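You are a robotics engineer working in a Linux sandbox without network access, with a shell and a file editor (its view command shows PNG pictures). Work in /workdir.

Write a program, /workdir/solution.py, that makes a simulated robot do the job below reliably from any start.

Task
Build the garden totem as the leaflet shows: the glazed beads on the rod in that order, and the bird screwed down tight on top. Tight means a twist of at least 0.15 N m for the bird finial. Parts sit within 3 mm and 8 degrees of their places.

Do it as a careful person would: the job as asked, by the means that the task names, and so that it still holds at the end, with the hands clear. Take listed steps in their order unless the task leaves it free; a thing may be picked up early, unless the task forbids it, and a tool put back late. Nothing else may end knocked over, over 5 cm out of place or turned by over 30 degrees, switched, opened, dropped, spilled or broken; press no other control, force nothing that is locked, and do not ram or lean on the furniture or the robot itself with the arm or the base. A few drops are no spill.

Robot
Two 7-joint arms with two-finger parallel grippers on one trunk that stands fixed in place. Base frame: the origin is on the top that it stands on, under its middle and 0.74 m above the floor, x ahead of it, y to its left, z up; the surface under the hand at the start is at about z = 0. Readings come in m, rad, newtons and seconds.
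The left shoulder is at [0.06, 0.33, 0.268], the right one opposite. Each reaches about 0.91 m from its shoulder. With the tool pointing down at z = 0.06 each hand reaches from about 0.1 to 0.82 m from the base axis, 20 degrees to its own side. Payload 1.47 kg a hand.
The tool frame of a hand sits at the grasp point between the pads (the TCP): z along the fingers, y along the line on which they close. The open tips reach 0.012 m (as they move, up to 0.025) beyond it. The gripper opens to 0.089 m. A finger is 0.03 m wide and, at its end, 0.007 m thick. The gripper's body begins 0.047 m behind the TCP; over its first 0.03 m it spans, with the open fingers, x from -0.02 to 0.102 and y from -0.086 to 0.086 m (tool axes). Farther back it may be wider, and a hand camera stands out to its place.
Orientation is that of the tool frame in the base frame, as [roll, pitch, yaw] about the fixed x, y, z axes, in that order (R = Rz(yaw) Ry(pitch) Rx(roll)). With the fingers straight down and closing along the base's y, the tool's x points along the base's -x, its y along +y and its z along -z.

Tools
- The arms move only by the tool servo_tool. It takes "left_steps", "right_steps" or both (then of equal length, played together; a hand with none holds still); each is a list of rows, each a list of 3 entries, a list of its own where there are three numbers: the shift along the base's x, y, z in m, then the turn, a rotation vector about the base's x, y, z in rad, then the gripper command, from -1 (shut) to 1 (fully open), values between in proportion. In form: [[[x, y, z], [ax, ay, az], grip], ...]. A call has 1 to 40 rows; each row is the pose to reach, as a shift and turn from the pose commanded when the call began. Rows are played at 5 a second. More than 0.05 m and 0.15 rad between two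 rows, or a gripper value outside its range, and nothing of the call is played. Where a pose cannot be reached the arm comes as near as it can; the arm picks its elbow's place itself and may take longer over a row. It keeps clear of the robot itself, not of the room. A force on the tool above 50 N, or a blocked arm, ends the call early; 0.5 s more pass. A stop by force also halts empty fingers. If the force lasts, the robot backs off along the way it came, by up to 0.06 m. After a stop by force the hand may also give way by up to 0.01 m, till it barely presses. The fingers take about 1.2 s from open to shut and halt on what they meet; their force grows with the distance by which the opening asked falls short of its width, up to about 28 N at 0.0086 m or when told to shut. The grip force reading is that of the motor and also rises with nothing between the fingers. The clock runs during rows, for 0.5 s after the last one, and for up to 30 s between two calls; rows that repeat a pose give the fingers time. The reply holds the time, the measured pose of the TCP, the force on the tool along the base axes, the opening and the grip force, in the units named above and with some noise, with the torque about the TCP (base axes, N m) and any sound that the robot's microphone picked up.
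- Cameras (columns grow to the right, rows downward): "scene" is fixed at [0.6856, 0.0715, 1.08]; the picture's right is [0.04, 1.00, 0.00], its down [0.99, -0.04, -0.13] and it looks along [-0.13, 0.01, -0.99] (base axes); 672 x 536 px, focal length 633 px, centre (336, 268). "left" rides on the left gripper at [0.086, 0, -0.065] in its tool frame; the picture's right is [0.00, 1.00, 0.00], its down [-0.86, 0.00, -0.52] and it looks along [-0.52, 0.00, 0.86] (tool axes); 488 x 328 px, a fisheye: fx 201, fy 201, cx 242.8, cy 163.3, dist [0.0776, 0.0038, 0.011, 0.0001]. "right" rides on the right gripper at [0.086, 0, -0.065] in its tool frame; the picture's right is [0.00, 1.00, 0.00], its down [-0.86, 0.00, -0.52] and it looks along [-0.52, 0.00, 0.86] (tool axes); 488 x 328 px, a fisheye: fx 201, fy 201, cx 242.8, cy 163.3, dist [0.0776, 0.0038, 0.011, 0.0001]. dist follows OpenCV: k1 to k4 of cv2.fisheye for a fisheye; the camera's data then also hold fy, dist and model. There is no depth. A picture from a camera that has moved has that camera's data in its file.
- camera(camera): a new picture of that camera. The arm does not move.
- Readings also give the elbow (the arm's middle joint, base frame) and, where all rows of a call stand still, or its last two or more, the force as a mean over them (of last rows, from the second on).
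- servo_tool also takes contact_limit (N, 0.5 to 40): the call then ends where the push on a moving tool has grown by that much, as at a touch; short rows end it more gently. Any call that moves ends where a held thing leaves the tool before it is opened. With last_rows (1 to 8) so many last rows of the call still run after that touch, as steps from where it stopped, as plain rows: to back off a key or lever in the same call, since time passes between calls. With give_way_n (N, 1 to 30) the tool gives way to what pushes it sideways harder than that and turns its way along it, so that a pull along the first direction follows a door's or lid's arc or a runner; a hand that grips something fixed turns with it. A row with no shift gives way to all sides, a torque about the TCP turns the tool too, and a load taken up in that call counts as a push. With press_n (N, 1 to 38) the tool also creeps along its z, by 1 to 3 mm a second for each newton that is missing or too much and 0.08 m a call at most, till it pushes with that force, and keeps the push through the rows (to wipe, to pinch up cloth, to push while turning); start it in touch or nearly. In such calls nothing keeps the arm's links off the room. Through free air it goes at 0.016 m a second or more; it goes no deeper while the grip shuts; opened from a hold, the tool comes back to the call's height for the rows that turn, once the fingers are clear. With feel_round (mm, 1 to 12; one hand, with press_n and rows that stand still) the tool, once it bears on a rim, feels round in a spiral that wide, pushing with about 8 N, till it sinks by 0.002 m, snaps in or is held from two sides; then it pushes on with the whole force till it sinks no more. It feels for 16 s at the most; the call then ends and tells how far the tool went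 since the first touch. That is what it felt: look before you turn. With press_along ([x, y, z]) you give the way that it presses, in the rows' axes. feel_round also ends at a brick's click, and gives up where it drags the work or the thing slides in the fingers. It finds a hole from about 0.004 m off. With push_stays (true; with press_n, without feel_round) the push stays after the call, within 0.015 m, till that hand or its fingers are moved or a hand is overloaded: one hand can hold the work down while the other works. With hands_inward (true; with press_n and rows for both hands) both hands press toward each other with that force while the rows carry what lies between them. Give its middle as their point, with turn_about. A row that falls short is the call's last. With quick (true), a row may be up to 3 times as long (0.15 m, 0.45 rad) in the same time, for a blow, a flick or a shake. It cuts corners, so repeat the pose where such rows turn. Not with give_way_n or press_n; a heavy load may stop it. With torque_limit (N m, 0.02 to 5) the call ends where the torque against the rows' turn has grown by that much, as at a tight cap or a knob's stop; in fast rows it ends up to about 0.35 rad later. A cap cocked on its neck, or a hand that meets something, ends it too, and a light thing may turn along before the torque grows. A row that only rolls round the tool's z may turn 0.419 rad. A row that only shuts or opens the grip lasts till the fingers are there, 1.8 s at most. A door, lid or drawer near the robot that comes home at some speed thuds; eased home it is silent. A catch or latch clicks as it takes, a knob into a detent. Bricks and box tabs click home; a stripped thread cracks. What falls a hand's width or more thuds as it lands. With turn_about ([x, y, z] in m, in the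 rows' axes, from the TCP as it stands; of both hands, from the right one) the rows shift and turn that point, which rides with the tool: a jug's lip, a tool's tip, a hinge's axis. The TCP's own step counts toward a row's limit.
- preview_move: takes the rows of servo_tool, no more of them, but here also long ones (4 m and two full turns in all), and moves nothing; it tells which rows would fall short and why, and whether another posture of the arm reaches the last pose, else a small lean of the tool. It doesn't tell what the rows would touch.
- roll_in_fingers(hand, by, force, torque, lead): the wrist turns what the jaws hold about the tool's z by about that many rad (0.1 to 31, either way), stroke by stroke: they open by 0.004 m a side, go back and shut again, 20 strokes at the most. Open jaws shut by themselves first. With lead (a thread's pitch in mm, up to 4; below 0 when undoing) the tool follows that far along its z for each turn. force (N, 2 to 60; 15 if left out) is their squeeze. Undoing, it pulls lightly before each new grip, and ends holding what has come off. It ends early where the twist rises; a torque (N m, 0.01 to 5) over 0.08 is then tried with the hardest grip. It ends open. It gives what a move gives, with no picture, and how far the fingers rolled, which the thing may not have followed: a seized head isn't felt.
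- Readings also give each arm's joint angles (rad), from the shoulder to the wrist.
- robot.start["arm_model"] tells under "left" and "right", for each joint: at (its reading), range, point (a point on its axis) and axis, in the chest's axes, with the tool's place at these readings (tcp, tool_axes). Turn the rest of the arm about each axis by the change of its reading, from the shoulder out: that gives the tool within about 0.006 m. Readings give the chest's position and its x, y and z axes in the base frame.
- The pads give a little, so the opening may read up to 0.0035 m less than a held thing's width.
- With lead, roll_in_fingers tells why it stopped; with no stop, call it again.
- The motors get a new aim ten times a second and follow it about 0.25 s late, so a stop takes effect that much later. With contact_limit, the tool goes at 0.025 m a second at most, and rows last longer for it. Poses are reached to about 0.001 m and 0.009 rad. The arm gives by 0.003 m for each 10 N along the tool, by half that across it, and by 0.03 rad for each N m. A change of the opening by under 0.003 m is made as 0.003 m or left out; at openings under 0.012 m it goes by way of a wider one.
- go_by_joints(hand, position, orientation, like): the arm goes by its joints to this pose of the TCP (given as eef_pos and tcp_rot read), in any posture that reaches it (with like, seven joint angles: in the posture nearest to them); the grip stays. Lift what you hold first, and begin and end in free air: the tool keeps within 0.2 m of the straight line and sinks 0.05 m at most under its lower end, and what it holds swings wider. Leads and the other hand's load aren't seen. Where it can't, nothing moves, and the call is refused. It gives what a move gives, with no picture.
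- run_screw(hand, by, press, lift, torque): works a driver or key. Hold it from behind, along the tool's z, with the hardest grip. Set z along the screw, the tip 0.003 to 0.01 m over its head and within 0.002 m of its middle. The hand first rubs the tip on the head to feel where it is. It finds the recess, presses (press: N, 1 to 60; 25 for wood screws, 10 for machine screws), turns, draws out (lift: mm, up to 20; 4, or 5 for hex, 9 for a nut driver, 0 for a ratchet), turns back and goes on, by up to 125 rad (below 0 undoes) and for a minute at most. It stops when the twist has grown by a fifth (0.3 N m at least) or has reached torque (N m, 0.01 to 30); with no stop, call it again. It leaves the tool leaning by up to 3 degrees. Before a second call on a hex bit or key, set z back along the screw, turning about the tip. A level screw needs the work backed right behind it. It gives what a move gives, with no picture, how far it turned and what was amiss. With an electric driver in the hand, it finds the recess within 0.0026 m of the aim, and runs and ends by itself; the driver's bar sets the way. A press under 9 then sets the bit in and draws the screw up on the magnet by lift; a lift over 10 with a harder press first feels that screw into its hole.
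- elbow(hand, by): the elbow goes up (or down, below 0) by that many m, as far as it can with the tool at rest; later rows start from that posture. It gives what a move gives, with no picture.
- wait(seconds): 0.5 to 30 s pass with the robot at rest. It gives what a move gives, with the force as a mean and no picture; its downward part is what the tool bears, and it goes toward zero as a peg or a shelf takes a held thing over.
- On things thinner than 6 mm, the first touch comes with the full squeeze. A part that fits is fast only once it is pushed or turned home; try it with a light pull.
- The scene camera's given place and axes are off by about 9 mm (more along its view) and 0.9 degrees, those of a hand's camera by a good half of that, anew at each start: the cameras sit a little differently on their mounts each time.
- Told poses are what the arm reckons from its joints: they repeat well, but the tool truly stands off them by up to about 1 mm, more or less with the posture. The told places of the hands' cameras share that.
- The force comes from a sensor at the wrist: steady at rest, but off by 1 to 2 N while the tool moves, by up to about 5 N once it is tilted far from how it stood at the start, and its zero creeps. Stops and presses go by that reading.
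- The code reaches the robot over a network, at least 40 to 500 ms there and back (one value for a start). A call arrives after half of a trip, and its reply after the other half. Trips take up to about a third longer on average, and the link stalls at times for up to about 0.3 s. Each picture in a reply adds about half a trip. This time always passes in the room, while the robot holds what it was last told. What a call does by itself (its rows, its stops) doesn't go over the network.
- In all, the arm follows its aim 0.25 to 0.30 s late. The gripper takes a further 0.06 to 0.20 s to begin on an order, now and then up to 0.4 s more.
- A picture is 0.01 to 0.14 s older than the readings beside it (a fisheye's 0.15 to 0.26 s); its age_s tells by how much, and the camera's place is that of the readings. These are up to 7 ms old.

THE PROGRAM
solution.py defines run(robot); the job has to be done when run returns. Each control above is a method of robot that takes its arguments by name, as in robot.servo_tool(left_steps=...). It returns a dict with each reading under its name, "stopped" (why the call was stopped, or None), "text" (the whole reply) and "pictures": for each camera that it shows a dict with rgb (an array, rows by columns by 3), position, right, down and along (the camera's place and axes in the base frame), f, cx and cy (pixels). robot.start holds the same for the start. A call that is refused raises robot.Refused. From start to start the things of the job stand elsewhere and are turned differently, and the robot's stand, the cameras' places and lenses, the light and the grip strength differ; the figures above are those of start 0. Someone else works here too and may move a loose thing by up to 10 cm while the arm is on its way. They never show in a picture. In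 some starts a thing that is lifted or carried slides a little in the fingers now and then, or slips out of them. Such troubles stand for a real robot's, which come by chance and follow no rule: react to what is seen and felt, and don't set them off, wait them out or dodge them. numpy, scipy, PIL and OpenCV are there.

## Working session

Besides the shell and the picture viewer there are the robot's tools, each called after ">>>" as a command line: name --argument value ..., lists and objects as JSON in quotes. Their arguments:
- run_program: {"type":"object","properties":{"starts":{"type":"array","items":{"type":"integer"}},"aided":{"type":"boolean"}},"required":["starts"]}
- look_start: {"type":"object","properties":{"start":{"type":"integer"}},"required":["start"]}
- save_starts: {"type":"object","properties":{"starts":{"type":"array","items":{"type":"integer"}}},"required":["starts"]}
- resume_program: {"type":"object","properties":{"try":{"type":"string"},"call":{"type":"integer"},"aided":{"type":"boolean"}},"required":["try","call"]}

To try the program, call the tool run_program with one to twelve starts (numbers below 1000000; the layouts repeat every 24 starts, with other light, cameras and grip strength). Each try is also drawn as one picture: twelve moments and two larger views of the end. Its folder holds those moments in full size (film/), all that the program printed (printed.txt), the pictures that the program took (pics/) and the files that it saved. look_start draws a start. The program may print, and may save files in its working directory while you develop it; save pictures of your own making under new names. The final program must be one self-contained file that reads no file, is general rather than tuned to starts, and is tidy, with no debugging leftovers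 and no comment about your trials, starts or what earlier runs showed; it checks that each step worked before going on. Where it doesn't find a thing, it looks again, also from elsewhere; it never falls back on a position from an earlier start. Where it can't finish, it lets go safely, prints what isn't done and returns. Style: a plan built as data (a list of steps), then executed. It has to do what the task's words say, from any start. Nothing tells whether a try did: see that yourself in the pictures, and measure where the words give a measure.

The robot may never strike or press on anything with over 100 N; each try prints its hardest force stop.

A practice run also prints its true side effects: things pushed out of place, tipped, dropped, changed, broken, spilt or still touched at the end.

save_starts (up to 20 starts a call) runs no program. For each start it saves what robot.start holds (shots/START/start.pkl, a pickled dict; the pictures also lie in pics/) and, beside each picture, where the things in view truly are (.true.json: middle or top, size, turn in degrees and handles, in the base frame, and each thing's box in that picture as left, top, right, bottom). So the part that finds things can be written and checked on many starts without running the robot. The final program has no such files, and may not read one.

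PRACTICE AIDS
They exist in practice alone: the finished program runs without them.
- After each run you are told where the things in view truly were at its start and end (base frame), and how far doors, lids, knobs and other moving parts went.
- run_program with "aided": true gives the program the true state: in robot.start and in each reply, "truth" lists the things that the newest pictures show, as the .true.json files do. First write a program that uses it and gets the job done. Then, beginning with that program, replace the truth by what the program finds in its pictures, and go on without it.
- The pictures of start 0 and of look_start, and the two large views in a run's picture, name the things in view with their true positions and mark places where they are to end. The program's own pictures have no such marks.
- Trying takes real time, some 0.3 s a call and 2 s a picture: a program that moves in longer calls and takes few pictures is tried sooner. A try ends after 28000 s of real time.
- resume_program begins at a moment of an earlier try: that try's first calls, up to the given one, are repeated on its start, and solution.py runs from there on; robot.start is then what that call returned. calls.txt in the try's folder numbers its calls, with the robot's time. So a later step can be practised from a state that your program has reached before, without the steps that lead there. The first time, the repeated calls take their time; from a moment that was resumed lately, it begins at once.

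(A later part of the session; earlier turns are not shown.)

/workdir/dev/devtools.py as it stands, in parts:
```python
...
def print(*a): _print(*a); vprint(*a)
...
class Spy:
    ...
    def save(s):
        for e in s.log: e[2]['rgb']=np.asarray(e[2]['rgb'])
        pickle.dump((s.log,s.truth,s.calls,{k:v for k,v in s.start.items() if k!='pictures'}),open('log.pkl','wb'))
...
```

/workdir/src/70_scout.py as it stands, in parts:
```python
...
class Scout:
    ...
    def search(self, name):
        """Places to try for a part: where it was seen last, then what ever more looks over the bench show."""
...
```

View /workdir/runs/033_start221/film.png

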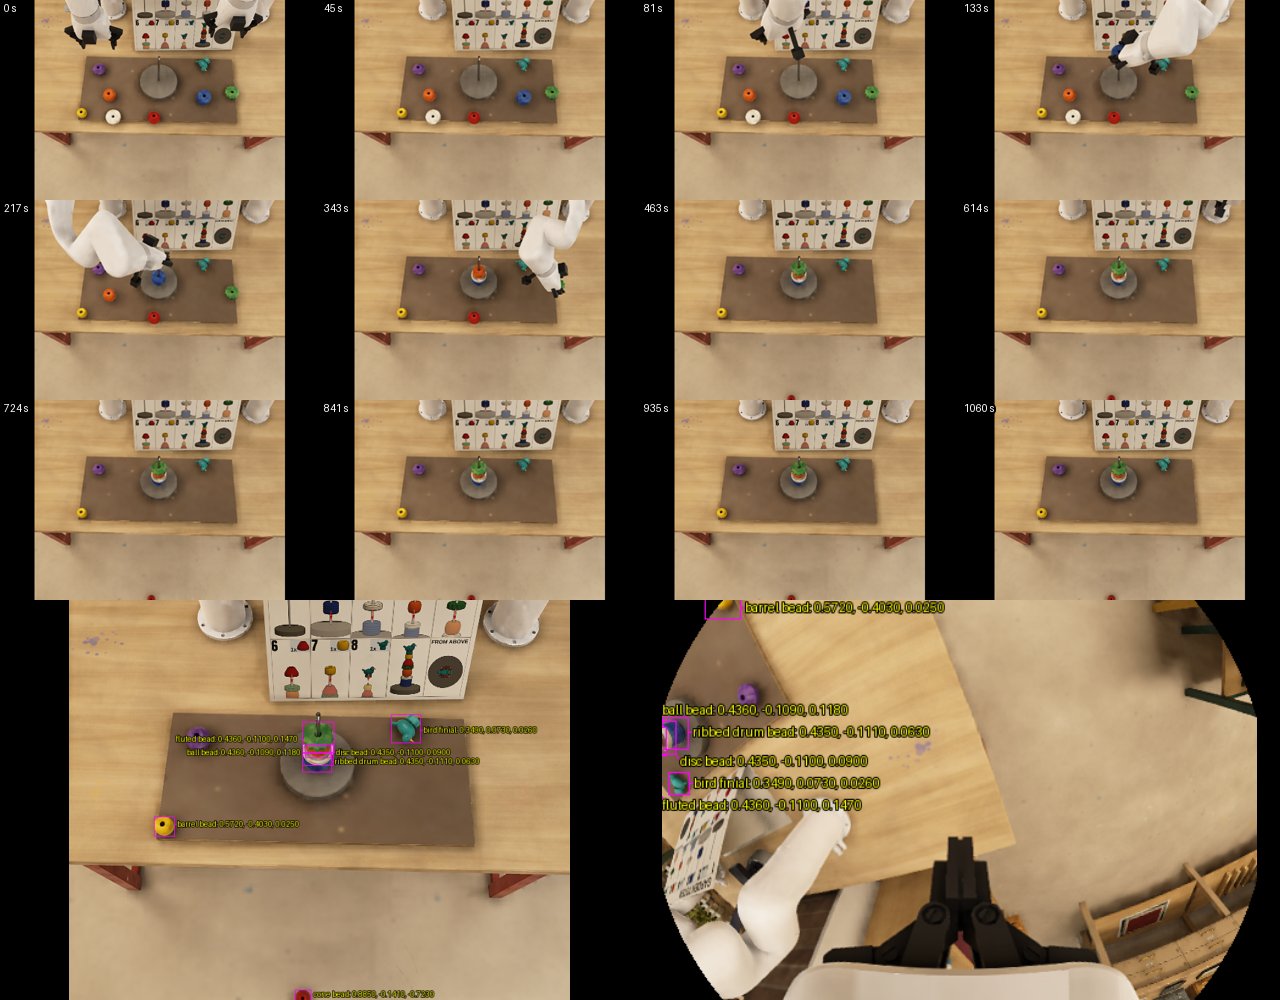

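```bash
cd /workdir && ls runs/033_start221/pics | grep png | tr '\n' ' '; echo; grep -n "" runs/033_start221/calls.txt | sed -n 205,300p | cut -d: -f2- | tr '\n' ';'; echo; cat src/75_grasps.py
```

```text
000_left.png 000_right.png 000_scene.png 006_scene.png 011_left.png 016_left.png 021_left.png 026_left.png 031_left.png 039_right.png 044_right.png 049_right.png 054_right.png 059_right.png 066_left.png 070_left.png 075_left.png 086_left.png 112_left.png 117_right.png 120_right.png 124_right.png 127_right.png 132_right.png 139_right.png 160_right.png 163_right.png 166_right.png 171_right.png 178_right.png 198_right.png 202_left.png 206_left.png 210_left.png 217_left.png 236_left.png 242_right.png 246_right.png 252_right.png 262_right.png 265_right.png 268_scene.png 271_left.png 276_right.png 281_left.png 286_right.png 290_right.png 293_right.png 298_right.png 303_left.png 308_right.png 311_right.png 314_scene.png 317_left.png 322_right.png 327_left.png 331_right.png 335_right.png 339_right.png 343_right.png 348_left.png 353_right.png 357_right.png 360_scene.png 363_left.png 368_right.png 373_left.png 377_right.png 381_right.png 385_right.png 390_right.png 394_left.png 400_right.png 404_right.png 407_scene.png 410_left.png 415_right.png 420_left.png 424_right.png 428_right.png 432_right.png 436_right.png 441_left.png 446_right.png 449_right.png 453_scene.png 456_left.png 461_right.png 466_left.png 470_right.png 474_right.png 477_right.png 483_right.png 487_left.png 493_right.png 496_right.png 499_scene.png 502_left.png 507_right.png 512_left.png 516_right.png 520_right.png 523_right.png 527_right.png 532_left.png 537_right.png 540_right.png 543_scene.png 546_left.png 551_right.png 556_left.png 560_right.png 564_right.png 567_right.png 572_right.png 577_left.png 582_right.png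 585_right.png 588_scene.png 591_left.png 596_right.png 601_left.png 605_right.png 609_right.png 612_right.png 617_right.png 621_left.png 627_right.png 630_right.png 633_scene.png 636_left.png 641_right.png 646_left.png 650_right.png 654_right.png 657_right.png 662_right.png 666_left.png 
205 402.8 s servo_tool;206 403.0 s camera;207 405.8 s go_by_joints;208 408.7 s go_by_joints;209 410.8 s servo_tool;210 411.8 s servo_tool;211 412.0 s camera;212 416.2 s servo_tool;213 418.1 s servo_tool;214 421.4 s servo_tool;215 422.7 s servo_tool;216 424.6 s servo_tool;217 426.2 s go_by_joints;218 428.3 s go_by_joints;219 429.4 s servo_tool;220 429.6 s camera;221 434.2 s go_by_joints;222 435.4 s servo_tool;223 435.6 s camera;224 437.6 s go_by_joints;225 439.9 s go_by_joints;226 440.1 s camera;227 442.8 s go_by_joints;228 444.7 s servo_tool;229 444.9 s camera;230 447.5 s go_by_joints;231 450.1 s go_by_joints;232 451.3 s go_by_joints;233 452.4 s servo_tool;234 452.5 s camera;235 455.2 s go_by_joints;236 456.7 s go_by_joints;237 458.9 s go_by_joints;238 460.8 s servo_tool;239 461.0 s camera;240 463.3 s go_by_joints;241 464.8 s go_by_joints;242 465.9 s servo_tool;243 466.0 s camera;244 468.7 s go_by_joints;245 470.4 s go_by_joints;246 471.4 s servo_tool;247 471.6 s camera;248 474.7 s go_by_joints;249 476.6 s servo_tool;250 476.7 s camera;251 478.6 s go_by_joints;252 481.9 s go_by_joints;253 483.6 s go_by_joints;254 484.6 s servo_tool;255 484.8 s camera;256 486.7 s go_by_joints;257 492.7 s go_by_joints;258 493.8 s servo_tool;259 493.9 s camera;260 496.3 s go_by_joints;261 497.9 s go_by_joints;262 501.2 s go_by_joints;263 503.1 s servo_tool;264 503.4 s camera;265 508.0 s go_by_joints;266 509.1 s servo_tool;267 509.3 s camera;268 512.7 s go_by_joints;269 514.7 s go_by_joints;270 514.8 s camera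;271 516.7 s go_by_joints;272 517.8 s servo_tool;273 517.9 s camera;274 519.6 s go_by_joints;275 521.6 s go_by_joints;276 524.2 s go_by_joints;277 525.3 s servo_tool;278 525.5 s camera;279 528.3 s go_by_joints;280 529.4 s go_by_joints;281 530.8 s go_by_joints;282 531.9 s servo_tool;283 532.1 s camera;284 533.8 s go_by_joints;285 535.2 s go_by_joints;286 536.3 s servo_tool;287 536.4 s camera;288 538.3 s go_by_joints;289 540.7 s go_by_joints;290 541.8 s servo_tool;291 542.0 s camera;292 544.3 s go_by_joints;293 545.4 s servo_tool;294 545.5 s camera;295 548.1 s go_by_joints;296 550.6 s go_by_joints;297 551.7 s servo_tool;298 551.9 s camera;299 553.8 s go_by_joints;300 556.3 s go_by_joints;


# ---------------------------------------------------------------- ways to hold a part

HOVER = 0.012                       # height over the rod's top from which a part is put on
HEADINGS = np.arange(24) * np.pi / 12
LEANS = np.radians([-90, -75, -60, -45, -30, -15, 0, 15, 26, 33, 40, 50, 60, 75, 90])
PAD_MARGINS = {0.012: 0.0, 0.009: 0.3, 0.0065: 0.7, 0.0047: 1.2, 0.0036: 1.8}      # contact to pad's rim: cost
SOCKET_WIDTH, BODY_WIDTH = 0.029, 0.026
STANDING = 0.5                      # a bird that tilts by more than this lies


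class Grasp:
    """A pose of the tool round a part. Grasps of one `family` differ only in how deep they take the part."""

    def __init__(self, part, tool, width, cost, family):
        self.part, self.tool, self.width, self.cost, self.family = part, tool, width, cost, family
        self.held = tool.inverse() @ part

    def way(self):
        """From above, at right angles to the line on which the fingers close."""
        across = self.tool.R[:, 1]
        return [self.tool.shifted(0.075 * unit(UP - across * across[2])), self.tool]

    def reversed(self):
        """The same pinch with the camera on the other side."""
        return Grasp(self.part, self.tool @ flat_pose(0, 0, np.pi), self.width, self.cost, ("reversed", self.family))


def pinches(part, point, axes, width, family):
    """Grasps that pinch a point of a part, with the pads' low corners reaching less and less far past it.

    The low corners are those that are low as the part lies, or those that will be low once it stands.
    """
    R = part.R @ axes
    if R[2, 2] > -0.4 or abs(R[2, 1]) > 0.6:
        return []
    low_sides = {round(np.clip(-frame[2, 0] / 0.25, -1, 1), 1) for frame in (R, axes)}
    return [Grasp(part, Pose(part.outward(point) - R @ [side * (PAD - margin), 0, finger_tip(width) - margin], R),
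                  width, cost + 3 * R[2, 1] ** 2 + 1 + R[2, 2], family)
            for side in low_sides for margin, cost in PAD_MARGINS.items()]


def spins(name, pose):
    """All poses that a bead looks the same in, beginning with its y axis level."""
    level = unit(np.cross(UP, pose.axis)) if abs(pose.axis[2]) < 0.9999 else pose.R[:, 1]
    R = np.column_stack([np.cross(level, pose.axis), level, pose.axis])
    flips = [R] if SHAPES[name].waist else [R, R @ turn([0, np.pi, 0])]
    return [Pose(pose.p, flip @ turn(heading * UP)) for flip in flips for heading in HEADINGS]


def waist_grasps(name, pose):
    shape = SHAPES[name]
    leans = LEANS + np.pi * (name == "cone" and pose.tilt > 2.6)
    return [grasp for k, part in enumerate(spins(name, pose)) for lean in leans
            for grasp in pinches(part, shape.waist * UP, leaning(0, lean), 2 * shape.radius, (k, lean))]


def end_grasps(name, pose):
    """Grasps by the two ends, for a part that lies on its side."""
    point, width = ([-0.009, 0, -0.006], 0.042) if name == "bird" else ([0, 0, 0], SHAPES[name].height)
    return [grasp for flip in (-1, 1) for heading in HEADINGS
            for grasp in pinches(pose, point, turn(heading * UP) @ turn([flip * np.pi / 2, 0, 0]), width,
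                                 ("ends", flip, heading))]


def socket_grasps(pose, pitches=(0.0, 0.3, 0.6)):
    """Grasps of the lying bird by its socket, the camera at the socket's end; a pitch leans the hand off the body."""
    grasps = []
    for roll in HEADINGS:
        for pitch in pitches:
            R = pose.R @ turn(roll * UP) @ leaning(0, np.pi / 2 + pitch)
            for margin, cost in ((0.009, 0.0), (0.006, 0.8), (0.0035, 1.6)):
                contact = [-0.009 + 0.002 * pitch, 0, finger_tip(SOCKET_WIDTH) - margin + 0.003 * pitch]
                tool = Pose(pose.outward([0, 0, -0.0205]) - R @ contact, R)
                cost += 3 * abs(pitch) + 6 * R[2, 1] ** 2
                if R[2, 2] < -0.6:
                    grasps.append(Grasp(pose, tool, SOCKET_WIDTH, cost, (roll, pitch)))
    return grasps


def body_grasps(pose):
    """The two grasps of the bird from over its back, in which it is screwed on."""
    place = (finger_tip(BODY_WIDTH) - 0.009) * UP
    return [Grasp(pose, pose @ Pose(place, leaning(heading, 0)), BODY_WIDTH, 0.0, heading) for heading in (0, np.pi)]


def all_grasps(name, pose):
    """Every way to hold a part, whatever can be done with it then."""
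    if name != "bird":
        return waist_grasps(name, pose) + end_grasps(name, pose)
    by_socket = socket_grasps(pose, (-0.45, -0.25, 0.0, 0.3, 0.6))
    return by_socket + [grasp.reversed() for grasp in by_socket] + body_grasps(pose) + end_grasps(name, pose)


def tool_arrays(poses):
    return np.array([pose.p for pose in poses]), np.array([pose.R for pose in poses])


def clear_grasps(arm, name, grasps):
    """The best grasp of each family at which the hand touches nothing else."""
    best = {}
    for width in {grasp.width for grasp in grasps}:
        alike = [grasp for grasp in grasps if grasp.width == width]
        ground, others = arm.hand_room(*tool_arrays([grasp.tool for grasp in alike]), [width, width + 2 * SLACK], name)
        for grasp, below, beside in zip(alike, ground, others):
            grasp.cost += 300 * max(0.004 - below, 0) + 120 * max(0.015 - beside, 0)
            if below > 1.2 * MM and beside > 0 and grasp.cost < best.get(grasp.family, (np.inf,))[0]:
                best[grasp.family] = grasp.cost, grasp
    return [grasp for _, grasp in best.values()]


def passes_rod(arm, name, held, width):
    """Whether a bead that is held like this can go down to its seat with the hand clear of the rod and the stack."""
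    room = arm.room
    seat = room.seat(name)
    tool = Pose(seat) @ held.inverse()
    rod = tool.inward(seat + np.linspace(0, ROD_TOP - seat[2], 40)[:, None] * UP)
    hand = tool.outward(np.vstack([HAND_POINTS, finger_points(width), finger_points(width + 2 * SLACK)]))
    return tool.axis[2] < 0.15 and palm_gap(rod).min() > ROD_RADIUS + 3 * MM and room.totem_gap(hand).min() > 0.7 * MM


def over_rod(room, name, height=HOVER):
    return room.foot.p + UP * (ROD_TOP + SHAPES[name].height / 2 + height)


def rod_ways(arm, name, held, width):
    """Ways onto the rod from all sides: a place to look from, over the rod, at the seat, and away; with costs."""
    room, ways = arm.room, []
    for heading in HEADINGS:
        hover, seated = (Pose(p, turn(heading * UP)) @ held.inverse() for p in (over_rod(room, name), room.seat(name)))
        back = 0.025 * UP - 0.08 * (hover.R @ GAZE) * [1, 1, 0]
        ways.append([hover.shifted(back), hover, seated, seated.backed(0.08)])
    beside = np.minimum(*(arm.hand_room(*tool_arrays([way[k] for way in ways]), [width + 2 * SLACK], name)[1]
                          for k in (2, 3)))
    return ways, np.where(beside > 0.005, 100 * np.maximum(0.03 - beside, 0), np.inf)


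def reaches_rod(arm):
    """Whether an arm can set the bird on the rod."""
    ways, extra = rod_ways(arm, "bird", body_grasps(Pose([0, 0, 0]))[0].held, BODY_WIDTH)
    return bool(np.isfinite(arm.best_postures(ways)[0] + extra).any())


def threading_grasps(arm, name, pose):
    """The grasps of a bead in which this arm can also put it on the rod."""
    grasps, passing, costs = [], {}, {}
    for grasp in waist_grasps(name, pose):
        key = (grasp.family[1], *np.round(grasp.held.p, 3))
        if key not in passing:
            passing[key] = passes_rod(arm, name, grasp.held, grasp.width)
        if passing[key]:
            grasps.append(grasp)
    grasps = clear_grasps(arm, name, grasps)
    for grasp in grasps:
        lean = grasp.family[1]
        if lean not in costs:
            ways, extra = rod_ways(arm, name, grasp.held, grasp.width)
            costs[lean] = (arm.best_postures(ways)[0] + extra).min()
        grasp.cost += 0.5 * costs[lean]
    return grasps


def useful_grasps(arm, name, pose):
    """The grasps that lead on to the rod. For a lying bird they lead to the other hand first."""
    if name != "bird":
        return threading_grasps(arm, name, pose)
    if pose.tilt > STANDING:
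        return clear_grasps(arm, name, socket_grasps(pose))
    return clear_grasps(arm, name, body_grasps(pose)) if reaches_rod(arm) else []


def lies_handy(arms, name, pose):
    """Whether one of the arms has a useful grasp of a part that lies like this."""
    return any(np.isfinite(arm.best_postures([grasp.way() for grasp in useful_grasps(arm, name, pose)])[0]).any()
               for arm in arms)


def resting_ways(arm, lay):
    """Ways to put the held part down on a free spot of the board, upright if it can be; with postures and costs."""
    room, name, shape = arm.room, arm.load, SHAPES[arm.load]
    spots = room.board.outward(grid(np.arange(-0.24, 0.25, 0.04), [-0.09, -0.03, 0.03, 0.09], [BOARD[2]]))
    free = np.minimum.reduce([room.parts_gap(spots + 0.015 * UP), room.totem_gap(spots),
                              room.leaflet_gap(spots) - 0.06])
    stretch = np.abs([np.linalg.norm((spots - a.chain.shoulder)[:, :2], axis=1) - 0.44 for a in (arm, arm.other)])
    spot_costs = 60 * np.maximum(0.09 - free, 0) + np.dot([20, 60], np.maximum(stretch - 0.14, 0)) + stretch.sum(0)
    spot_costs[free < shape.bound + 0.005] = np.inf
    ways, costs = [], []
    on_side = [(turn([0, angle, 0]), 6.0) for angle in (-CONE_ON_SIDE, CONE_ON_SIDE) if name == "cone"]
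    for R, cost in [(np.eye(3), 0.0), (lay.R, 4.0)] + on_side:
        tool = Pose(shape.depth(R) * UP, R) @ arm.held.inverse()
        lift = max(1.5 * MM - tool.outward(np.vstack([HAND_POINTS, finger_points(arm.width)]))[:, 2].min(), 0)
        for k in np.argsort(spot_costs)[:20]:
            for heading in HEADINGS[::2]:
                down = Pose(spots[k] + lift * UP, turn(heading * UP)) @ tool
                ways.append([down.shifted(0.075 * UP), down])
                costs.append(cost + spot_costs[k] + 700 * lift)
    ground, others = arm.hand_room(*tool_arrays([way[1] for way in ways]), [arm.width + 2 * SLACK], name)
    reach, postures = arm.best_postures(ways)
    costs, handy = np.where((ground > 0) & (others > 0.01), reach + costs, np.inf), {}
    for k in np.argsort(costs)[:np.isfinite(costs).sum()]:
        part = ways[k][1] @ arm.held
        key = tuple(np.round([*part.p, *part.axis], 2))
        if key not in handy and len(handy) < 30 and sum(handy.values()) < 2:
            handy[key] = lies_handy((arm, arm.other), name, part)
        costs[k] += 0 if handy.get(key) else 12
    return ways, postures, costs


def taking_ways(bird):
    """Ways to take the bird from the other hand: two poses to look at it from, then the grasp."""
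    return [[(grasp.tool @ flat_pose(0, 0, roll)).backed(0.11), grasp.tool.backed(0.11), grasp.tool]
            for grasp in body_grasps(bird) for roll in (-1.1, 1.1)]


def way_room(arm, ways):
    """Least distance of the hand from the things of the room at the poses of each way."""
    return np.min([arm.hand_room(*tool_arrays(poses), [0.05], "bird") for poses in zip(*ways)], axis=(0, 1))


def meeting_postures(giver):
    """Postures of the giver in which the other hand can take the bird by its body; with costs."""
    taker, room, random = giver.other, giver.room, giver.random
    gives, takes = [], []
    while len(gives) < 500:
        place = room.board.outward(random.uniform([-0.3, -0.1, 0.13], [0.3, 0.1, 0.26]))
        toward = place - giver.chain.shoulder
        heading = np.arctan2(toward[1], toward[0]) + random.uniform(-1.5, 1.5)
        give = Pose(place, leaning(heading, random.uniform(0.3, 1.5)) @ turn(random.uniform(-0.5, 0.5) * UP))
        if room.totem_gap(place[None])[0] > 0.09:
            takes.append(taking_ways(give @ giver.held)[len(gives) % 4])
            gives.append([give, give.backed(0.12)])
    give_costs, postures = giver.best_postures(gives)
    near = np.minimum.reduce([giver.free_room(postures), way_room(giver, gives), way_room(taker, takes)])
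    costs = give_costs + taker.best_postures(takes)[0] + [8 * way[0].p[2] for way in gives]
    return postures, np.where(near > TRAVEL_ROOM, costs, np.inf)
```

```bash
cd /workdir && python -c "
from PIL import Image
ims=[Image.open(f'runs/033_start221/pics/{n}.png').convert('RGB') for n in ('242_right','246_right','252_right','262_right')]
W=Image.new('RGB',(976,656))
for i,m in enumerate(ims): W.paste(m,((i%2)*488,(i//2)*328))
W.save('view/f221.png')"; cat dev/devtools.py dev/tail_job.py dev/mk.sh; cat dev/ed.py; cat src/20_things.py
```

```text
import pickle, time
TRUE_NAMES={'ribbed drum bead':'drum','disc bead':'disc','ball bead':'ball','fluted bead':'fluted','cone bead':'cone','barrel bead':'barrel','lozenge bead':'lozenge','bird finial':'bird','totem foot':'foot','totem ware board':'board','garden totem leaflet':'leaflet'}
_LOG=open('log.txt','w'); _print=print
def vprint(*a): _print(*a,file=_LOG,flush=True)
def print(*a): _print(*a); vprint(*a)
np.set_printoptions(precision=4,suppress=True,linewidth=170)
class Spy:
    "wraps the robot, logs everything"
    def __init__(s,robot,verbose=True):
        s.r=robot; s.start=robot.start; s.Refused=robot.Refused; s.log=[]; s.truth={}; s.last=dict(robot.start); s.tag=''; s.n=0; s.verbose=verbose; s.calls=[]
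        s.note(robot.start)
    def note(s,rep):
        s.fresh=bool(rep.get('truth'))
        for t in rep.get('truth') or []: s.truth[TRUE_NAMES.get(t['name'],t['name'])]=t
        s.last.update({k:v for k,v in rep.items() if k not in('pictures','truth','arm_model')})
        for c,p in rep.get('pictures',{}).items():
            s.log.append((s.tag,c,p,{k:v for k,v in s.last.items() if k not in('pictures','truth','arm_model')},dict(s.truth)))
            if s.verbose: vprint(f'   [{s.n}] pic {len(s.log)-1} {c} {s.tag}')
    def __getattr__(s,name):
        f=getattr(s.r,name)
        def g(**k):
            s.n+=1
            try: rep=f(**k)
            except s.r.Refused as e:
                vprint(f'## [{s.n}] {name} REFUSED {e}',k.get('like') and np.round(k['like'],2)); s.n-=1; raise
            s.note(rep)
            h=k.get('hand') or ('left' if 'left_steps' in k else 'right' if 'right_steps' in k else None)
            s.calls.append((s.n,name,k,{a:b for a,b in rep.items() if a not in('pictures','truth')}))
            if h and s.verbose and h+'_eef_pos' in rep:
                extra=[l for l in rep['text'].split('\n') if not l.startswith(('t:','left_','right_','chest','left joints','right joints'))]
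                vprint(f"   [{s.n}] {name[:5]} {h[0]} t={rep['t']} p={rep[h+'_eef_pos']} F={rep[h+'_contact_force']} T={rep[h+'_ft_torque']} gap={rep[h+'_finger_gap']} g={rep[h+'_grip_force']}",
                      np.round(rep[h+'_joint angles'],2) if name=='go_by_joints' else '', ('dq=%.2f'%np.abs(np.array(rep[h+'_joint angles'])-k['like']).max()) if 'like' in k else '', ' | '.join(extra))
            return rep
        return g
    def save(s):
        for e in s.log: e[2]['rgb']=np.asarray(e[2]['rgb'])
        pickle.dump((s.log,s.truth,s.calls,{k:v for k,v in s.start.items() if k!='pictures'}),open('log.pkl','wb'))
def true_room(T,room=None):
    room=room or Room()
    Z=lambda d:turn([0,0,np.radians(d)])
    room.board=Pose(T['board']['centre'][:2]+[0],Z(T['board']['yaw']))
    room.foot=Pose(T['foot']['centre'][:2]+[0])
    room.leaflet=Pose(T['leaflet']['centre'][:2]+[0],Z(T['leaflet']['yaw']+180))
    for n in SHAPES:
        if n in T: room.loose[n]=Pose(T[n]['centre'])
    return room
def dev_arms(spy,room):
    rd=dict(spy.start); A={h:Arm(spy,h,room,rd) for h in('left','right')}
    A['left'].other=A['right']; A['right'].other=A['left']; return A
_run=run
def wrap(cls,name,after,tag=None):
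    f=getattr(cls,name)
    def g(s,*a,**k):
        spy=s.robot
        if tag: old=spy.tag; spy.tag=tag(*a); vprint('>>',spy.tag,'t=%.0f'%spy.last['t'],'call',spy.n)
        pre=after(s,spy,a,None,True) if after else None
        try: r=f(s,*a,**k)
        finally:
            if tag: spy.tag=old
        if after: after(s,spy,a,r,False)
        return r
    setattr(cls,name,g)
def mm(v): return (np.asarray(v)*1e3).round(1)
def terr(spy,n,p): return mm(p-spy.truth[n]['centre']) if n in spy.truth else None
_fits=[]
_Fit=Fit
class Fit(_Fit):
    def __init__(s,*a,**k): _Fit.__init__(s,*a,**k); _fits.append(s); del _fits[:-3]
def a_foot(s,spy,a,r,pre):
    if not pre: vprint('## foot',r,a[0].camera.name,'q %.2f'%_fits[-1].quality,'err',terr(spy,'foot',_fits[-1].pose.p+.12*UP),'kept',terr(spy,'foot',s.room.foot.p+.12*UP))
wrap(Scout,'sight_foot',a_foot)
def a_loc(s,spy,a,r,pre):
    if not pre: vprint('## locate',a[0],r.p,'err',terr(spy,a[0],r.p),'tilt %.0f'%np.degrees(r.tilt),spy.truth.get(a[0],{}).get('tilt'))
wrap(Scout,'locate',a_loc,lambda n:'locate '+n)
def a_rod(s,spy,a,r,pre):
    if not pre: vprint('## on_rod',a[0],len(a[1]),r and ('q %.2f'%r.quality,mm(r.pose.p-s.room.seat(a[0])),'true',terr(spy,a[0],s.room.seat(a[0]))))
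wrap(Scout,'on_rod',a_rod)
def a_close(s,spy,a,r,pre):
    arm,n,g=a
    if pre: vprint('## grasp',n,arm.name,np.round(g.family,2) if not isinstance(g.family,tuple) or not isinstance(g.family[0],str) else g.family,'cost %.1f'%g.cost,'prefit q %.2f'%max(f.quality for f in _fits[-(3 if spy.tag.startswith('hand') else 1):]),terr(spy,n,g.part.p))
    else: vprint('## gap',n,mm(arm.gap-g.width),'miss',mm(arm.pose.p-g.tool.p))
wrap(Job,'close_on',a_close)
def a_survey(s,spy,a,r,pre):
    if not pre: vprint('## survey foot',[terr(spy,'foot',x.camera.foot.p+.12*UP) for x in s.arms],'leaflet',terr(spy,'leaflet',s.room.leaflet.p+.133*UP))
wrap(Scout,'survey',a_survey,lambda:'cal')
def a_set(s,spy,a,r,pre):
    if pre: s._n=spy.n
    else: vprint('## entered',a[0].load,'calls',spy.n-s._n,'off',mm((a[0].pose@a[0].held).p-s.room.foot.p)[:2])
wrap(Job,'set_on_rod',a_set)
for n in('take','put_down','hand_over','set_on_rod','lower','tighten','grip_on_rod','run_down'):
    wrap(Job,n,None,lambda *a,n=n:n+' '+str(getattr(a[0],'load',None) or (a[1] if len(a)>1 else '')))
def a_seek(s,spy,a,r,pre):
    if not pre: vprint('## seek q %.2f'%_fits[-1].quality,terr(spy,'foot',s.room.foot.p+.12*UP))
wrap(Scout,'seek_foot',a_seek,lambda a:'seek')
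wrap(Job,'confirm',None,lambda n,*a:'confirm '+n)
_call=Arm.call
def call(s,tool,**k):
    r=_call(s,tool,**k); spy=s.robot
    if s.load and s.load in spy.truth and spy.fresh:
        P=s.pose@s.held; e=mm((spy.truth[s.load]['centre']-P.p)@s.pose.R); t=(spy.truth[s.load].get('tilt') or 0)-np.degrees(P.tilt)
        if np.linalg.norm(np.r_[e,t/2]-getattr(s,'_e',0))>2.2: vprint('## slid',s.load,spy.tag,'call',spy.n,e,'tilt %.0f'%t); s._e=np.r_[e,t/2]
    if not s.load: s._e=0
    return r
Arm.call=call
_fd=Arm.feel_down
def feel_down(s,*a,**k):
    r=_fd(s,*a,**k)
    if s.load=='bird': vprint('## peck z %.1f'%(s.pose.p[2]*1e3),bool(r))
    return r
Arm.feel_down=feel_down
_roll=Arm.roll
def roll(s,a,*k,**kk):
    r=_roll(s,a,*k,**kk); T=s.robot.truth
    if a>0: vprint('## roll %.2f'%a,[(T[n]['centre'],T[n]['yaw'],T[n]['tilt']) for n in('foot','bird')],s.robot.fresh,s.pose.p,s.wrench.ravel().round(2).tolist())
    return r
Arm.roll=roll
def run(robot):
    spy=Spy(robot)
    try: _run(spy)
    finally:
        print('t',spy.last['t'],'calls',spy.n,'pics',len(spy.log),'cpu %.0f'%time.process_time()); spy.save()
#!/bin/bash
# mk.sh tail...: build solution.py from src plus dev tails
cd /workdir; cat src/*.py "$@" > solution.py; python3 -m py_compile solution.py
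def sub(path, old, new, count=1):
    s=open(path).read(); assert s.count(old)>=1,(path,old[:60]); open(path,'w').write(s.replace(old,new,count) if count else s.replace(old,new))
def between(path,a,b,new):
    s=open(path).read(); i=s.index(a); j=s.index(b,i) if b else len(s); open(path,'w').write(s[:i]+new+s[j:])
GEO,TH,V,SV,P,RM,CH,A,S,G,J=['/workdir/src/%s.py'%n for n in '10_geometry 20_things 30_vision 35_survey 37_parts 40_room 50_chain 60_arm 70_scout 75_grasps 80_job'.split()]


# ---------------------------------------------------------------- the things of the job

class Turned:
    """A convex solid of revolution about z, from (height, radius) pairs in mm."""

    def __init__(self, rings):
        self.z, self.r = np.array(rings, float).T * MM
        angle = np.linspace(0, 2 * np.pi, 48, endpoint=False)
        self.points = np.vstack([np.c_[r * np.cos(angle), r * np.sin(angle), np.full(48, z)]
                                 for z, r in zip(self.z, self.r)])

    def reach(self, directions):
        sideways = np.hypot(directions[:, 0], directions[:, 1])
        return (np.outer(directions[:, 2], self.z) + np.outer(sideways, self.r)).max(1)

    def gap(self, points):
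        sideways, z = np.hypot(points[..., 0], points[..., 1]), points[..., 2]
        gap = np.maximum(self.z[0] - z, z - self.z[-1])
        for z0, r0, (out, up) in zip(self.z, self.r, unit(np.c_[np.diff(self.z), -np.diff(self.r)])):
            gap = np.maximum(gap, out * (sideways - r0) + up * (z - z0))
        return gap


class Ellipsoid:
    """An ellipsoid in the xz plane: middle and half axes in mm, nose-up pitch in degrees."""

    def __init__(self, x, z, pitch, half_axes):
        self.middle = np.array([x, 0, z]) * MM
        self.axes = turn([0, -np.radians(pitch), 0]) @ np.diag(half_axes) * MM
        self.points = self.middle + spread_directions(400) @ self.axes.T

    def reach(self, directions):
        return directions @ self.middle + np.linalg.norm(directions @ self.axes, axis=1)

    def gap(self, points):
        local, half_axes = points - self.middle, np.linalg.norm(self.axes, axis=0)
        return np.maximum((np.linalg.norm(local @ np.linalg.inv(self.axes).T, axis=-1) - 1) * half_axes.min(),
                          np.linalg.norm(local, axis=-1) - half_axes.max())


class Shape:
    """A thing as convex solids, with its glaze: an OpenCV hue band and least saturation, or the name of a mask.

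    `in_shade` is a wider band that also takes in its shaded side. The thing is widest at the height `waist`.
    With `dark_base` its lower edge is lost in its own shadow.
    """

    def __init__(self, solids, glaze, in_shade=None, waist=0.0, dark_base=False):
        self.solids, self.glaze, self.in_shade = solids, glaze, in_shade or glaze
        self.waist, self.dark_base = waist, dark_base
        self.points = np.vstack([solid.points for solid in solids])
        self.height = np.ptp(self.points[:, 2])
        self.radius = np.hypot(self.points[:, 0], self.points[:, 1]).max()
        self.bound = np.linalg.norm(self.points, axis=1).max()

    def depth(self, R):
        """How far the shape reaches below its middle when it is turned by R."""
        return -(self.points @ R[2]).min()

    def gap(self, points):
        """At least how far points in the shape's own axes are from it."""
        gap = np.linalg.norm(points, axis=-1) - self.bound
        near = gap < 0.03
        gap[near] = np.maximum(gap[near], np.minimum.reduce([solid.gap(points[near]) for solid in self.solids]))
        return gap


def bead(upper_rings, glaze):
    """A bead that is the same either way up."""
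    return Shape([Turned([(-z, r) for z, r in upper_rings[::-1]] + upper_rings)], glaze)


SHAPES = {
    "drum": bead([(12, 27.8), (16, 26.6), (19, 24.4)], (100, 122, 70)),
    "disc": bead([(3, 29.1), (6, 28.4), (8, 26.3)], "grey"),
    "ball": bead([(4, 23.6), (10, 22.6), (15, 20.6), (18, 18.3), (20, 15)], (5, 14, 160)),
    "fluted": bead([(4, 27.5), (7, 26.5), (9, 24.3)], (30, 70, 65)),
    "cone": Shape([Turned([(-16.5, 23.3), (-14, 24.8), (-10, 25), (-4, 23.2), (5, 18.7), (16.5, 12.1)])],
                  (172, 4, 130), waist=-0.0105),
    "barrel": bead([(3, 17.7), (8, 17), (11, 15.7), (13, 13.5)], (17, 30, 165)),
    "lozenge": bead([(2, 25.3), (9, 20), (17, 11.6)], (126, 155, 70)),
    "bird": Shape([Turned([(-27, 13.6), (-25.5, 14.6), (-14.2, 14.6), (-12.7, 13.6)]),
                   Ellipsoid(-0.1, 1.2, 12.7, [23.7, 13, 13.9]),
                   Ellipsoid(15.7, 17.7, 0, [9.05, 9.05, 9.05]),
                   Ellipsoid(-24, 5, -29.2, [11.5, 6.6, 3.2])], (74, 98, 70), in_shade=(50, 98, 58)),
}
CONE_ON_SIDE = 2.05                                     # the tilt of the cone when it has fallen over
FOOT = Shape([Turned([(12, 73.9), (37, 73.9), (39, 72.7)])], "grey", dark_base=True)
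BENCH = np.array([[-0.63, -0.645], [0.63, 0.185]])      # corners in the board's axes; furniture stands behind it
BOARD = np.array([0.31, 0.14, 0.012])                   # half length, half width, height
FOOT_RADIUS, FOOT_RIM, FOOT_TOP = 0.075, 0.042, 0.044   # the beads rest on a washer
ROD_RADIUS, ROD_TOP = 0.004, 0.228
LEAFLET = np.array([0.21, 0.0965, 0.265])               # half width, half depth, height; it faces its own +y
LEAFLET_SLOPE = np.array([0, -0.157, 0.265])            # from the sheet's lower edge to its upper edge
LEAFLET_ROOF = np.array([(0, np.cos(a), np.sin(a)) for a in np.linspace(0.535, 3.005, 12)])     # normals, front to back
PARTS_TOP = 0.055                                       # loose parts lie below this height
```

View /workdir/view/f221.png

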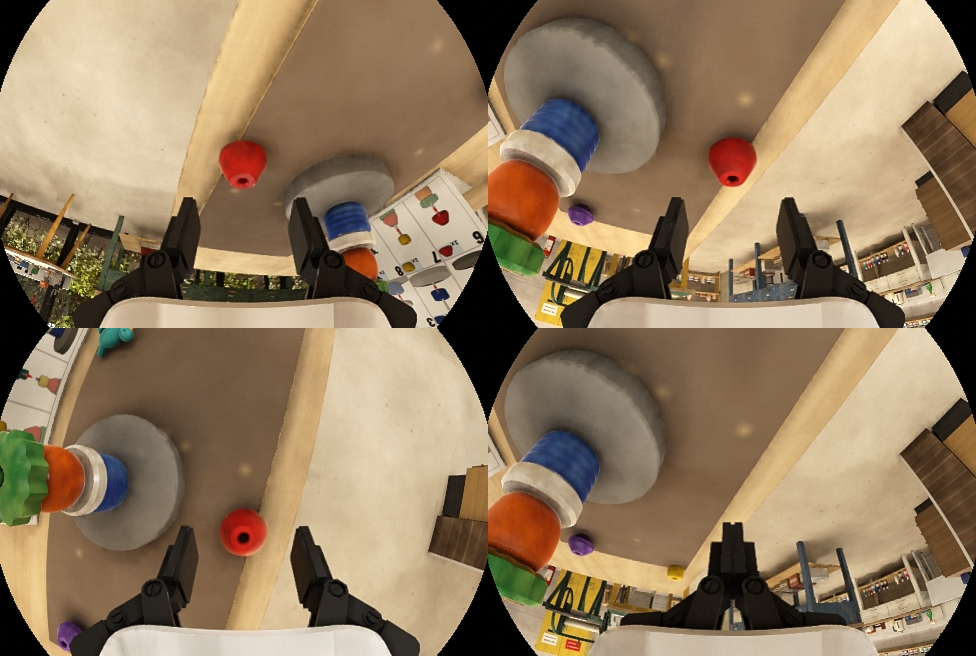

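```bash
cd /workdir && for n in $(ls runs | cut -c1-3 | sort -u | tail -16); do t=$(ls -d runs/${n}_* | wc -l); ok=$(grep -l "totem is built" runs/${n}_*/printed.txt 2>/dev/null | wc -l); sl=$(cat runs/${n}_*/printed.txt | grep -cE "slipped|left the tool"); echo "$n tries $t ok $ok slips $sl  failed: $(grep -L 'totem is built' runs/${n}_*/printed.txt | cut -d/ -f2 | tr '\n' ' ')"; done; grep -l "nowhere" runs/0[23]*/printed.txt; cat src/40_room.py
```

```text
018 tries 1 ok 0 slips 0  failed: 018_start3 
019 tries 6 ok 4 slips 2  failed: 019_start103 019_start96 
020 tries 1 ok 0 slips 0  failed: 020_start3 
021 tries 1 ok 0 slips 0  failed: 021_start3 
022 tries 1 ok 0 slips 0  failed: 022_start3 
023 tries 1 ok 0 slips 0  failed: 023_start3 
024 tries 6 ok 5 slips 2  failed: 024_start40 
025 tries 12 ok 10 slips 1  failed: 025_start124 025_start131 
026 tries 12 ok 12 slips 1  failed: 
027 tries 1 ok 0 slips 0  failed: 
028 tries 12 ok 11 slips 2  failed: 028_start174 
029 tries 1 ok 0 slips 0  failed: 029_start141 
030 tries 7 ok 7 slips 0  failed: 
031 tries 12 ok 12 slips 5  failed: 
032 tries 12 ok 12 slips 6  failed: 
033 tries 12 ok 11 slips 2  failed: 033_start221 
runs/025_start124/printed.txt
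runs/025_start131/printed.txt
runs/033_start221/printed.txt


# ---------------------------------------------------------------- what is where

def cylinder_gap(points, radius, low, high):
    """Distance from points to a cylinder about the z axis; negative inside."""
    side = np.hypot(points[..., 0], points[..., 1]) - radius
    end = np.maximum(low - points[..., 2], points[..., 2] - high)
    return np.hypot(np.maximum(side, 0), np.maximum(end, 0)) + np.minimum(np.maximum(side, end), 0)


def box_gap(points, low, high):
    """Distance from points to a box along the axes; negative inside."""
    over = np.maximum(np.subtract(low, points), np.subtract(points, high))
    return np.linalg.norm(np.maximum(over, 0), axis=-1) + np.minimum(over.max(-1), 0)


class Room:
    """The places of all things. The board's y axis points to the bench's front edge."""

    def __init__(self):
        self.board = self.foot = self.leaflet = None
        self.back = -BENCH[0, 1]
        self.leaflet_doubt = 0.02
        self.loose = {}
        self.stack = []

    def seat(self, name):
        """Where the middle of a part sits on the rod."""
        below = self.stack[:self.stack.index(name)] if name in self.stack else self.stack
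        return self.foot.p + UP * (FOOT_TOP + sum(SHAPES[n].height for n in below) + SHAPES[name].height / 2)

    def off_board(self, p):
        return (np.abs(self.board.inward(p)[:2]) - BOARD[:2]).max()

    def support(self, p):
        """Height of the surface under a point."""
        return 0.0 if self.off_board(p) > 0 else BOARD[2]

    def level_ground(self, p, radius):
        """Whether a part at this place cannot be leaning on the board's edge."""
        return not -0.004 < self.off_board(p) < radius + 0.004

    def on_bench(self, p):
        return box_gap(self.board.inward(p)[..., :2], *BENCH) < 0.02

    def ground_gap(self, points):
        """Distance to the table and the board."""
        half = BOARD + [3 * MM, 3 * MM, 0]
        return np.minimum(points[..., 2], box_gap(self.board.inward(points), -half, half))

    def totem_gap(self, points):
        local = points - self.foot.p
        gap = np.minimum(cylinder_gap(local, FOOT_RADIUS, 0, FOOT_RIM), cylinder_gap(local, ROD_RADIUS, 0, ROD_TOP))
        for name in self.stack:
            shape, local = SHAPES[name], points - self.seat(name)
            to_part = cylinder_gap(local, shape.radius, -0.03, 0.037) if name == "bird" else shape.gap(local)
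            gap = np.minimum(gap, to_part)
        return gap

    def leaflet_gap(self, points):
        """Distance to the leaflet, which stands like a tent."""
        local = self.leaflet.inward(points) - LEAFLET * [0, 1, 0] - LEAFLET_SLOPE
        off_roof, off_end = (local @ LEAFLET_ROOF.T).max(-1), np.abs(local[..., 0]) - LEAFLET[0]
        return np.hypot(np.maximum(off_roof, 0), np.maximum(off_end, 0))

    def furniture_gap(self, points):
        """Distance to the leaflet and to what stands behind the bench."""
        return np.minimum(self.leaflet_gap(points) - self.leaflet_doubt, self.board.inward(points)[..., 1] + self.back)

    def parts_gap(self, points, skip=None):
        """Distance to the loose parts, less an allowance for how well they are known."""
        gap = np.ones(points.shape[:-1])
        for name, pose in self.loose.items():
            if name != skip:
                gap = np.minimum(gap, SHAPES[name].gap(pose.inward(points)) - 3 * MM)
        return gap

    def hidden(self, eyes, target, clearance=0.0):
        """From which places the leaflet or the totem is in the way of a look at the target."""
        line = target + np.linspace(0, 1, 60)[:, None] * (np.asarray(eyes)[..., None, :] - target)
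        return np.minimum(self.leaflet_gap(line), self.totem_gap(line)).min(-1) <= clearancecat: 'runs/027_*/printed.txt': No such file or directory
grep: runs/027_*/printed.txt: No such file or directory
```

```bash
cd /workdir && cat > dev/t_slips.py <<'E'
import sys,pickle,glob,numpy as np,re
TN={'drum','disc','ball','fluted','cone','barrel','bird'}
for f in sorted(glob.glob('runs/02[4-9]*/log.txt')+glob.glob('runs/03*/log.txt')):
    L=open(f).read().split('\n')
    for i,l in enumerate(L):
        if l.startswith('Trouble') and ('slipped' in l or 'left the tool' in l):
            tag=next((x for x in L[i::-1] if x.startswith('>>')),'')
            prev=[x for x in L[max(0,i-12):i] if re.match(r'\s+\[\d+\] (servo|go_by)',x)][-2:]
            ps=[re.search(r'p=(\[[^\]]*\])',x).group(1)+' gap '+re.search(r'gap=(\S+)',x).group(1) for x in prev]
            nxt=next((x for x in L[i:] if x.startswith('## locate')),'')
            print(f.split('/')[1],tag[3:22],ps,'->',nxt[10:50])
E
python dev/t_slips.py | cut -c1-190
```

```text
024_start37 take drum t=102 cal ['[0.1136, 0.1311, 0.0912] gap 0.0213', '[0.1133, 0.1318, 0.1148] gap 0.0'] -> drum [0.113  0.1378 0.019 ] err [0.  0.8
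024_start96 take bird t=490 cal ['[0.3727, 0.3899, 0.0622] gap 0.0', '[0.3749, 0.3906, 0.1067] gap 0.0'] -> bird [0.3853 0.3674 0.0153] err [-0.7  0
025_start124 take cone t=428 cal ['[0.3976, 0.096, 0.0729] gap 0.0216', '[0.397, 0.0958, 0.1119] gap 0.0'] -> cone [0.396  0.0964 0.0289] err [-1.   0
026_start164 take drum t=94 call ['[0.298, 0.1864, 0.0965] gap 0.0204', '[0.2984, 0.1869, 0.1242] gap 0.0'] -> drum [0.2953 0.1847 0.0324] err [-0.7  0
028_start183 take bird t=534 cal ['[0.278, 0.1857, 0.0726] gap 0.0', '[0.2779, 0.1894, 0.1185] gap 0.0'] -> bird [0.2978 0.1883 0.0253] err [ 0.8 -0
028_start185 take disc t=173 cal ['[0.5863, -0.2081, 0.0658] gap 0.0113', '[0.5868, -0.2077, 0.1154] gap 0.0'] -> disc [ 0.5861 -0.2053  0.0209] err [ 0.1
031_start192 take drum t=97 call ['[0.6128, 0.2361, 0.0768] gap 0.036', '[0.6138, 0.2333, 0.115] gap 0.0'] -> drum [0.6148 0.2409 0.027 ] err [-0.2 -1
031_start199 take disc t=184 cal ['[0.5869, -0.0876, 0.097] gap 0.0348', '[0.5871, -0.0877, 0.1159] gap 0.0'] -> disc [ 0.5871 -0.0858  0.0216] err [0.1 
031_start199 take cone t=528 cal ['[0.4878, -0.07, 0.0782] gap 0.0328', '[0.4872, -0.0702, 0.1163] gap 0.0'] -> cone [ 0.4883 -0.0689  0.03  ] err [ 0.3
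031_start202 take bird t=603 cal ['[0.2674, 0.3064, 0.0614] gap 0.0', '[0.2631, 0.2902, 0.1064] gap 0.0'] -> bird [0.2997 0.3129 0.0172] err [ 0.7 -0
031_start203 take fluted t=347 c ['[0.4834, 0.3918, 0.0899] gap 0.0166', '[0.4838, 0.3915, 0.1171] gap 0.0'] -> fluted [0.4596 0.4667 0.0093] err [ 0.6 
```

```bash
cd /workdir && dev/mk.sh dev/devtools.py dev/tail_job.py && wc -l solution.py
```

```text
2016 solution.py
```

>>> run_program --starts '[221,226,227]' --aided true

```text
start 221: the program ran to its end; ended at 1165 s after 677 calls; force stops 0; side effects: totem cone on the floor; picture: runs/034_start221/film.png
truly, at the start (base frame, m): ribbed drum bead middle [0.5, 0.068, 0.031], turned 127.0 degrees; disc bead middle [0.584, -0.282, 0.02], turned 110.0 degrees; ball bead middle [0.499, -0.302, 0.032], turned 2.0 degrees; fluted bead middle [0.473, 0.184, 0.021], turned -21.0 degrees; cone bead middle [0.583, -0.125, 0.029], turned -8.0 degrees; barrel bead middle [0.572, -0.403, 0.025], turned -125.0 degrees; bird finial middle [0.349, 0.073, 0.026], turned 47.0 degrees; lozenge bead middle [0.385, -0.355, 0.029], turned 90.0 degrees; totem foot middle [0.435, -0.11, 0.12], turned 90.0 degrees; garden totem leaflet middle [0.176, -0.009, 0.133], turned 92.0 degrees; totem ware board middle [0.455, -0.11, 0.006], turned 90.0 degrees
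truly, at the end (base frame, m): ribbed drum bead middle [0.436, -0.111, 0.063], turned -117.0 degrees; disc bead middle [0.435, -0.11, 0.09], turned 80.0 degrees; ball bead middle [0.435, -0.11, 0.118], turned -9.0 degrees; fluted bead middle [0.435, -0.11, 0.147], turned -125.0 degrees; barrel bead middle [0.572, -0.403, 0.025], turned -125.0 degrees; bird finial middle [0.349, 0.073, 0.026], turned 47.0 degrees
Trouble in the step 'put the drum bead on the rod': the left hand was stopped in row 4 (left hand): the force on the tool changed by as much as was asked; the commanded pose now lies on the row's line, as far along as the tool got
Trouble in the step 'put the drum bead on the rod': the right arm was stopped (right hand): the held thing left the tool; the commanded pose is now the measured one
Trouble in the step 'put the cone bead on the rod': the cone has slipped out of the fingers
Trouble in the step 'put the cone bead on the rod': the cone is nowhere to be seen
Trouble in the step 'put the cone bead on the rod': the cone is nowhere to be seen
Trouble in the step 'put the cone bead on the rod': the cone is nowhere to be seen
Trouble in the step 'put the cone bead on the rod': the cone is nowhere to be seen
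Trouble in the step 'put the cone bead on the rod': the cone is nowhere to be seen
Trouble in the step 'put the cone bead on the rod': the cone is nowhere to be seen
Trouble in the step 'put the cone bead on the rod': the cone is nowhere to be seen
Trouble in the step 'put the cone bead on the rod': the cone is nowhere to be seen
Trouble in the step 'put the cone bead on the rod': the cone is nowhere to be seen
Not done: put the cone bead on the rod
Not done: put the barrel bead on the rod
Not done: screw the bird down tight
t 1164.8 calls 677 pics 151 cpu 56

start 226: the program ran to its end; ended at 1081 s after 498 calls; force stops 0; side effects: none; picture: runs/034_start226/film.png
truly, at the start (base frame, m): ribbed drum bead middle [0.574, 0.129, 0.031], turned 36.0 degrees; disc bead middle [0.465, -0.045, 0.02], turned 164.0 degrees; ball bead middle [0.619, -0.031, 0.022], turned 175.0 degrees; fluted bead middle [0.47, 0.327, 0.021], turned -142.0 degrees; cone bead middle [0.4, 0.25, 0.029], turned 90.0 degrees; barrel bead middle [0.575, 0.239, 0.025], turned -131.0 degrees; bird finial middle [0.3, 0.314, 0.016], turned 77.0 degrees; lozenge bead middle [0.385, -0.155, 0.029], turned 90.0 degrees; totem foot middle [0.435, 0.09, 0.12], turned 90.0 degrees; totem ware board middle [0.455, 0.09, 0.006], turned 90.0 degrees
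truly, at the end (base frame, m): ribbed drum bead middle [0.436, 0.091, 0.063], turned 21.0 degrees; disc bead middle [0.436, 0.091, 0.09], turned 179.0 degrees; ball bead middle [0.436, 0.09, 0.118], turned -166.0 degrees; fluted bead middle [0.435, 0.091, 0.147], turned -128.0 degrees; cone bead middle [0.435, 0.091, 0.172], turned 118.0 degrees; barrel bead middle [0.436, 0.091, 0.202], turned -177.0 degrees; bird finial middle [0.436, 0.09, 0.242], turned 148.0 degrees
Trouble in the step 'put the ball bead on the rod': the ball sticks on the rod
Trouble in the step 'put the ball bead on the rod': the ball has slipped out of the fingers
Trouble in the step 'put the cone bead on the rod': the cone has slipped out of the fingers
The totem is built and the bird is tight.
t 1080.6 calls 496 pics 65 cpu 39

start 227: the program ran to its end; ended at 865 s after 442 calls; force stops 0; side effects: none; picture: runs/034_start227/film.png
truly, at the start (base frame, m): ribbed drum bead middle [0.615, 0.367, 0.026], turned -36.0 degrees; disc bead middle [0.494, -0.2, 0.02], turned -175.0 degrees; ball bead middle [0.593, -0.154, 0.032], turned 84.0 degrees; fluted bead middle [0.484, 0.392, 0.021], turned -108.0 degrees; cone bead middle [0.611, 0.181, 0.024], turned 111.0 degrees; barrel bead middle [0.472, -0.113, 0.025], turned -140.0 degrees; bird finial middle [0.581, 0.065, 0.026], turned -31.0 degrees; lozenge bead middle [0.385, -0.155, 0.029], turned 90.0 degrees; totem foot middle [0.435, 0.09, 0.12], turned 90.0 degrees; totem ware board middle [0.455, 0.09, 0.006], turned 90.0 degrees; garden totem leaflet middle [0.185, 0.015, 0.133], turned 87.0 degrees
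truly, at the end (base frame, m): ribbed drum bead middle [0.436, 0.091, 0.063], turned -27.0 degrees; disc bead middle [0.436, 0.09, 0.09], turned 157.0 degrees; ball bead middle [0.435, 0.092, 0.118], turned 100.0 degrees; fluted bead middle [0.435, 0.091, 0.147], turned -151.0 degrees; cone bead middle [0.436, 0.09, 0.172], turned 4.0 degrees; barrel bead middle [0.435, 0.091, 0.202], turned 114.0 degrees; bird finial middle [0.435, 0.091, 0.242], turned 110.0 degrees
Trouble in the step 'put the disc bead on the rod': the disc has slipped out of the fingers
Trouble in the step 'put the disc bead on the rod': the disc has slipped out of the fingers
The totem is built and the bird is tight.
t 865.4 calls 441 pics 58 cpu 33
```

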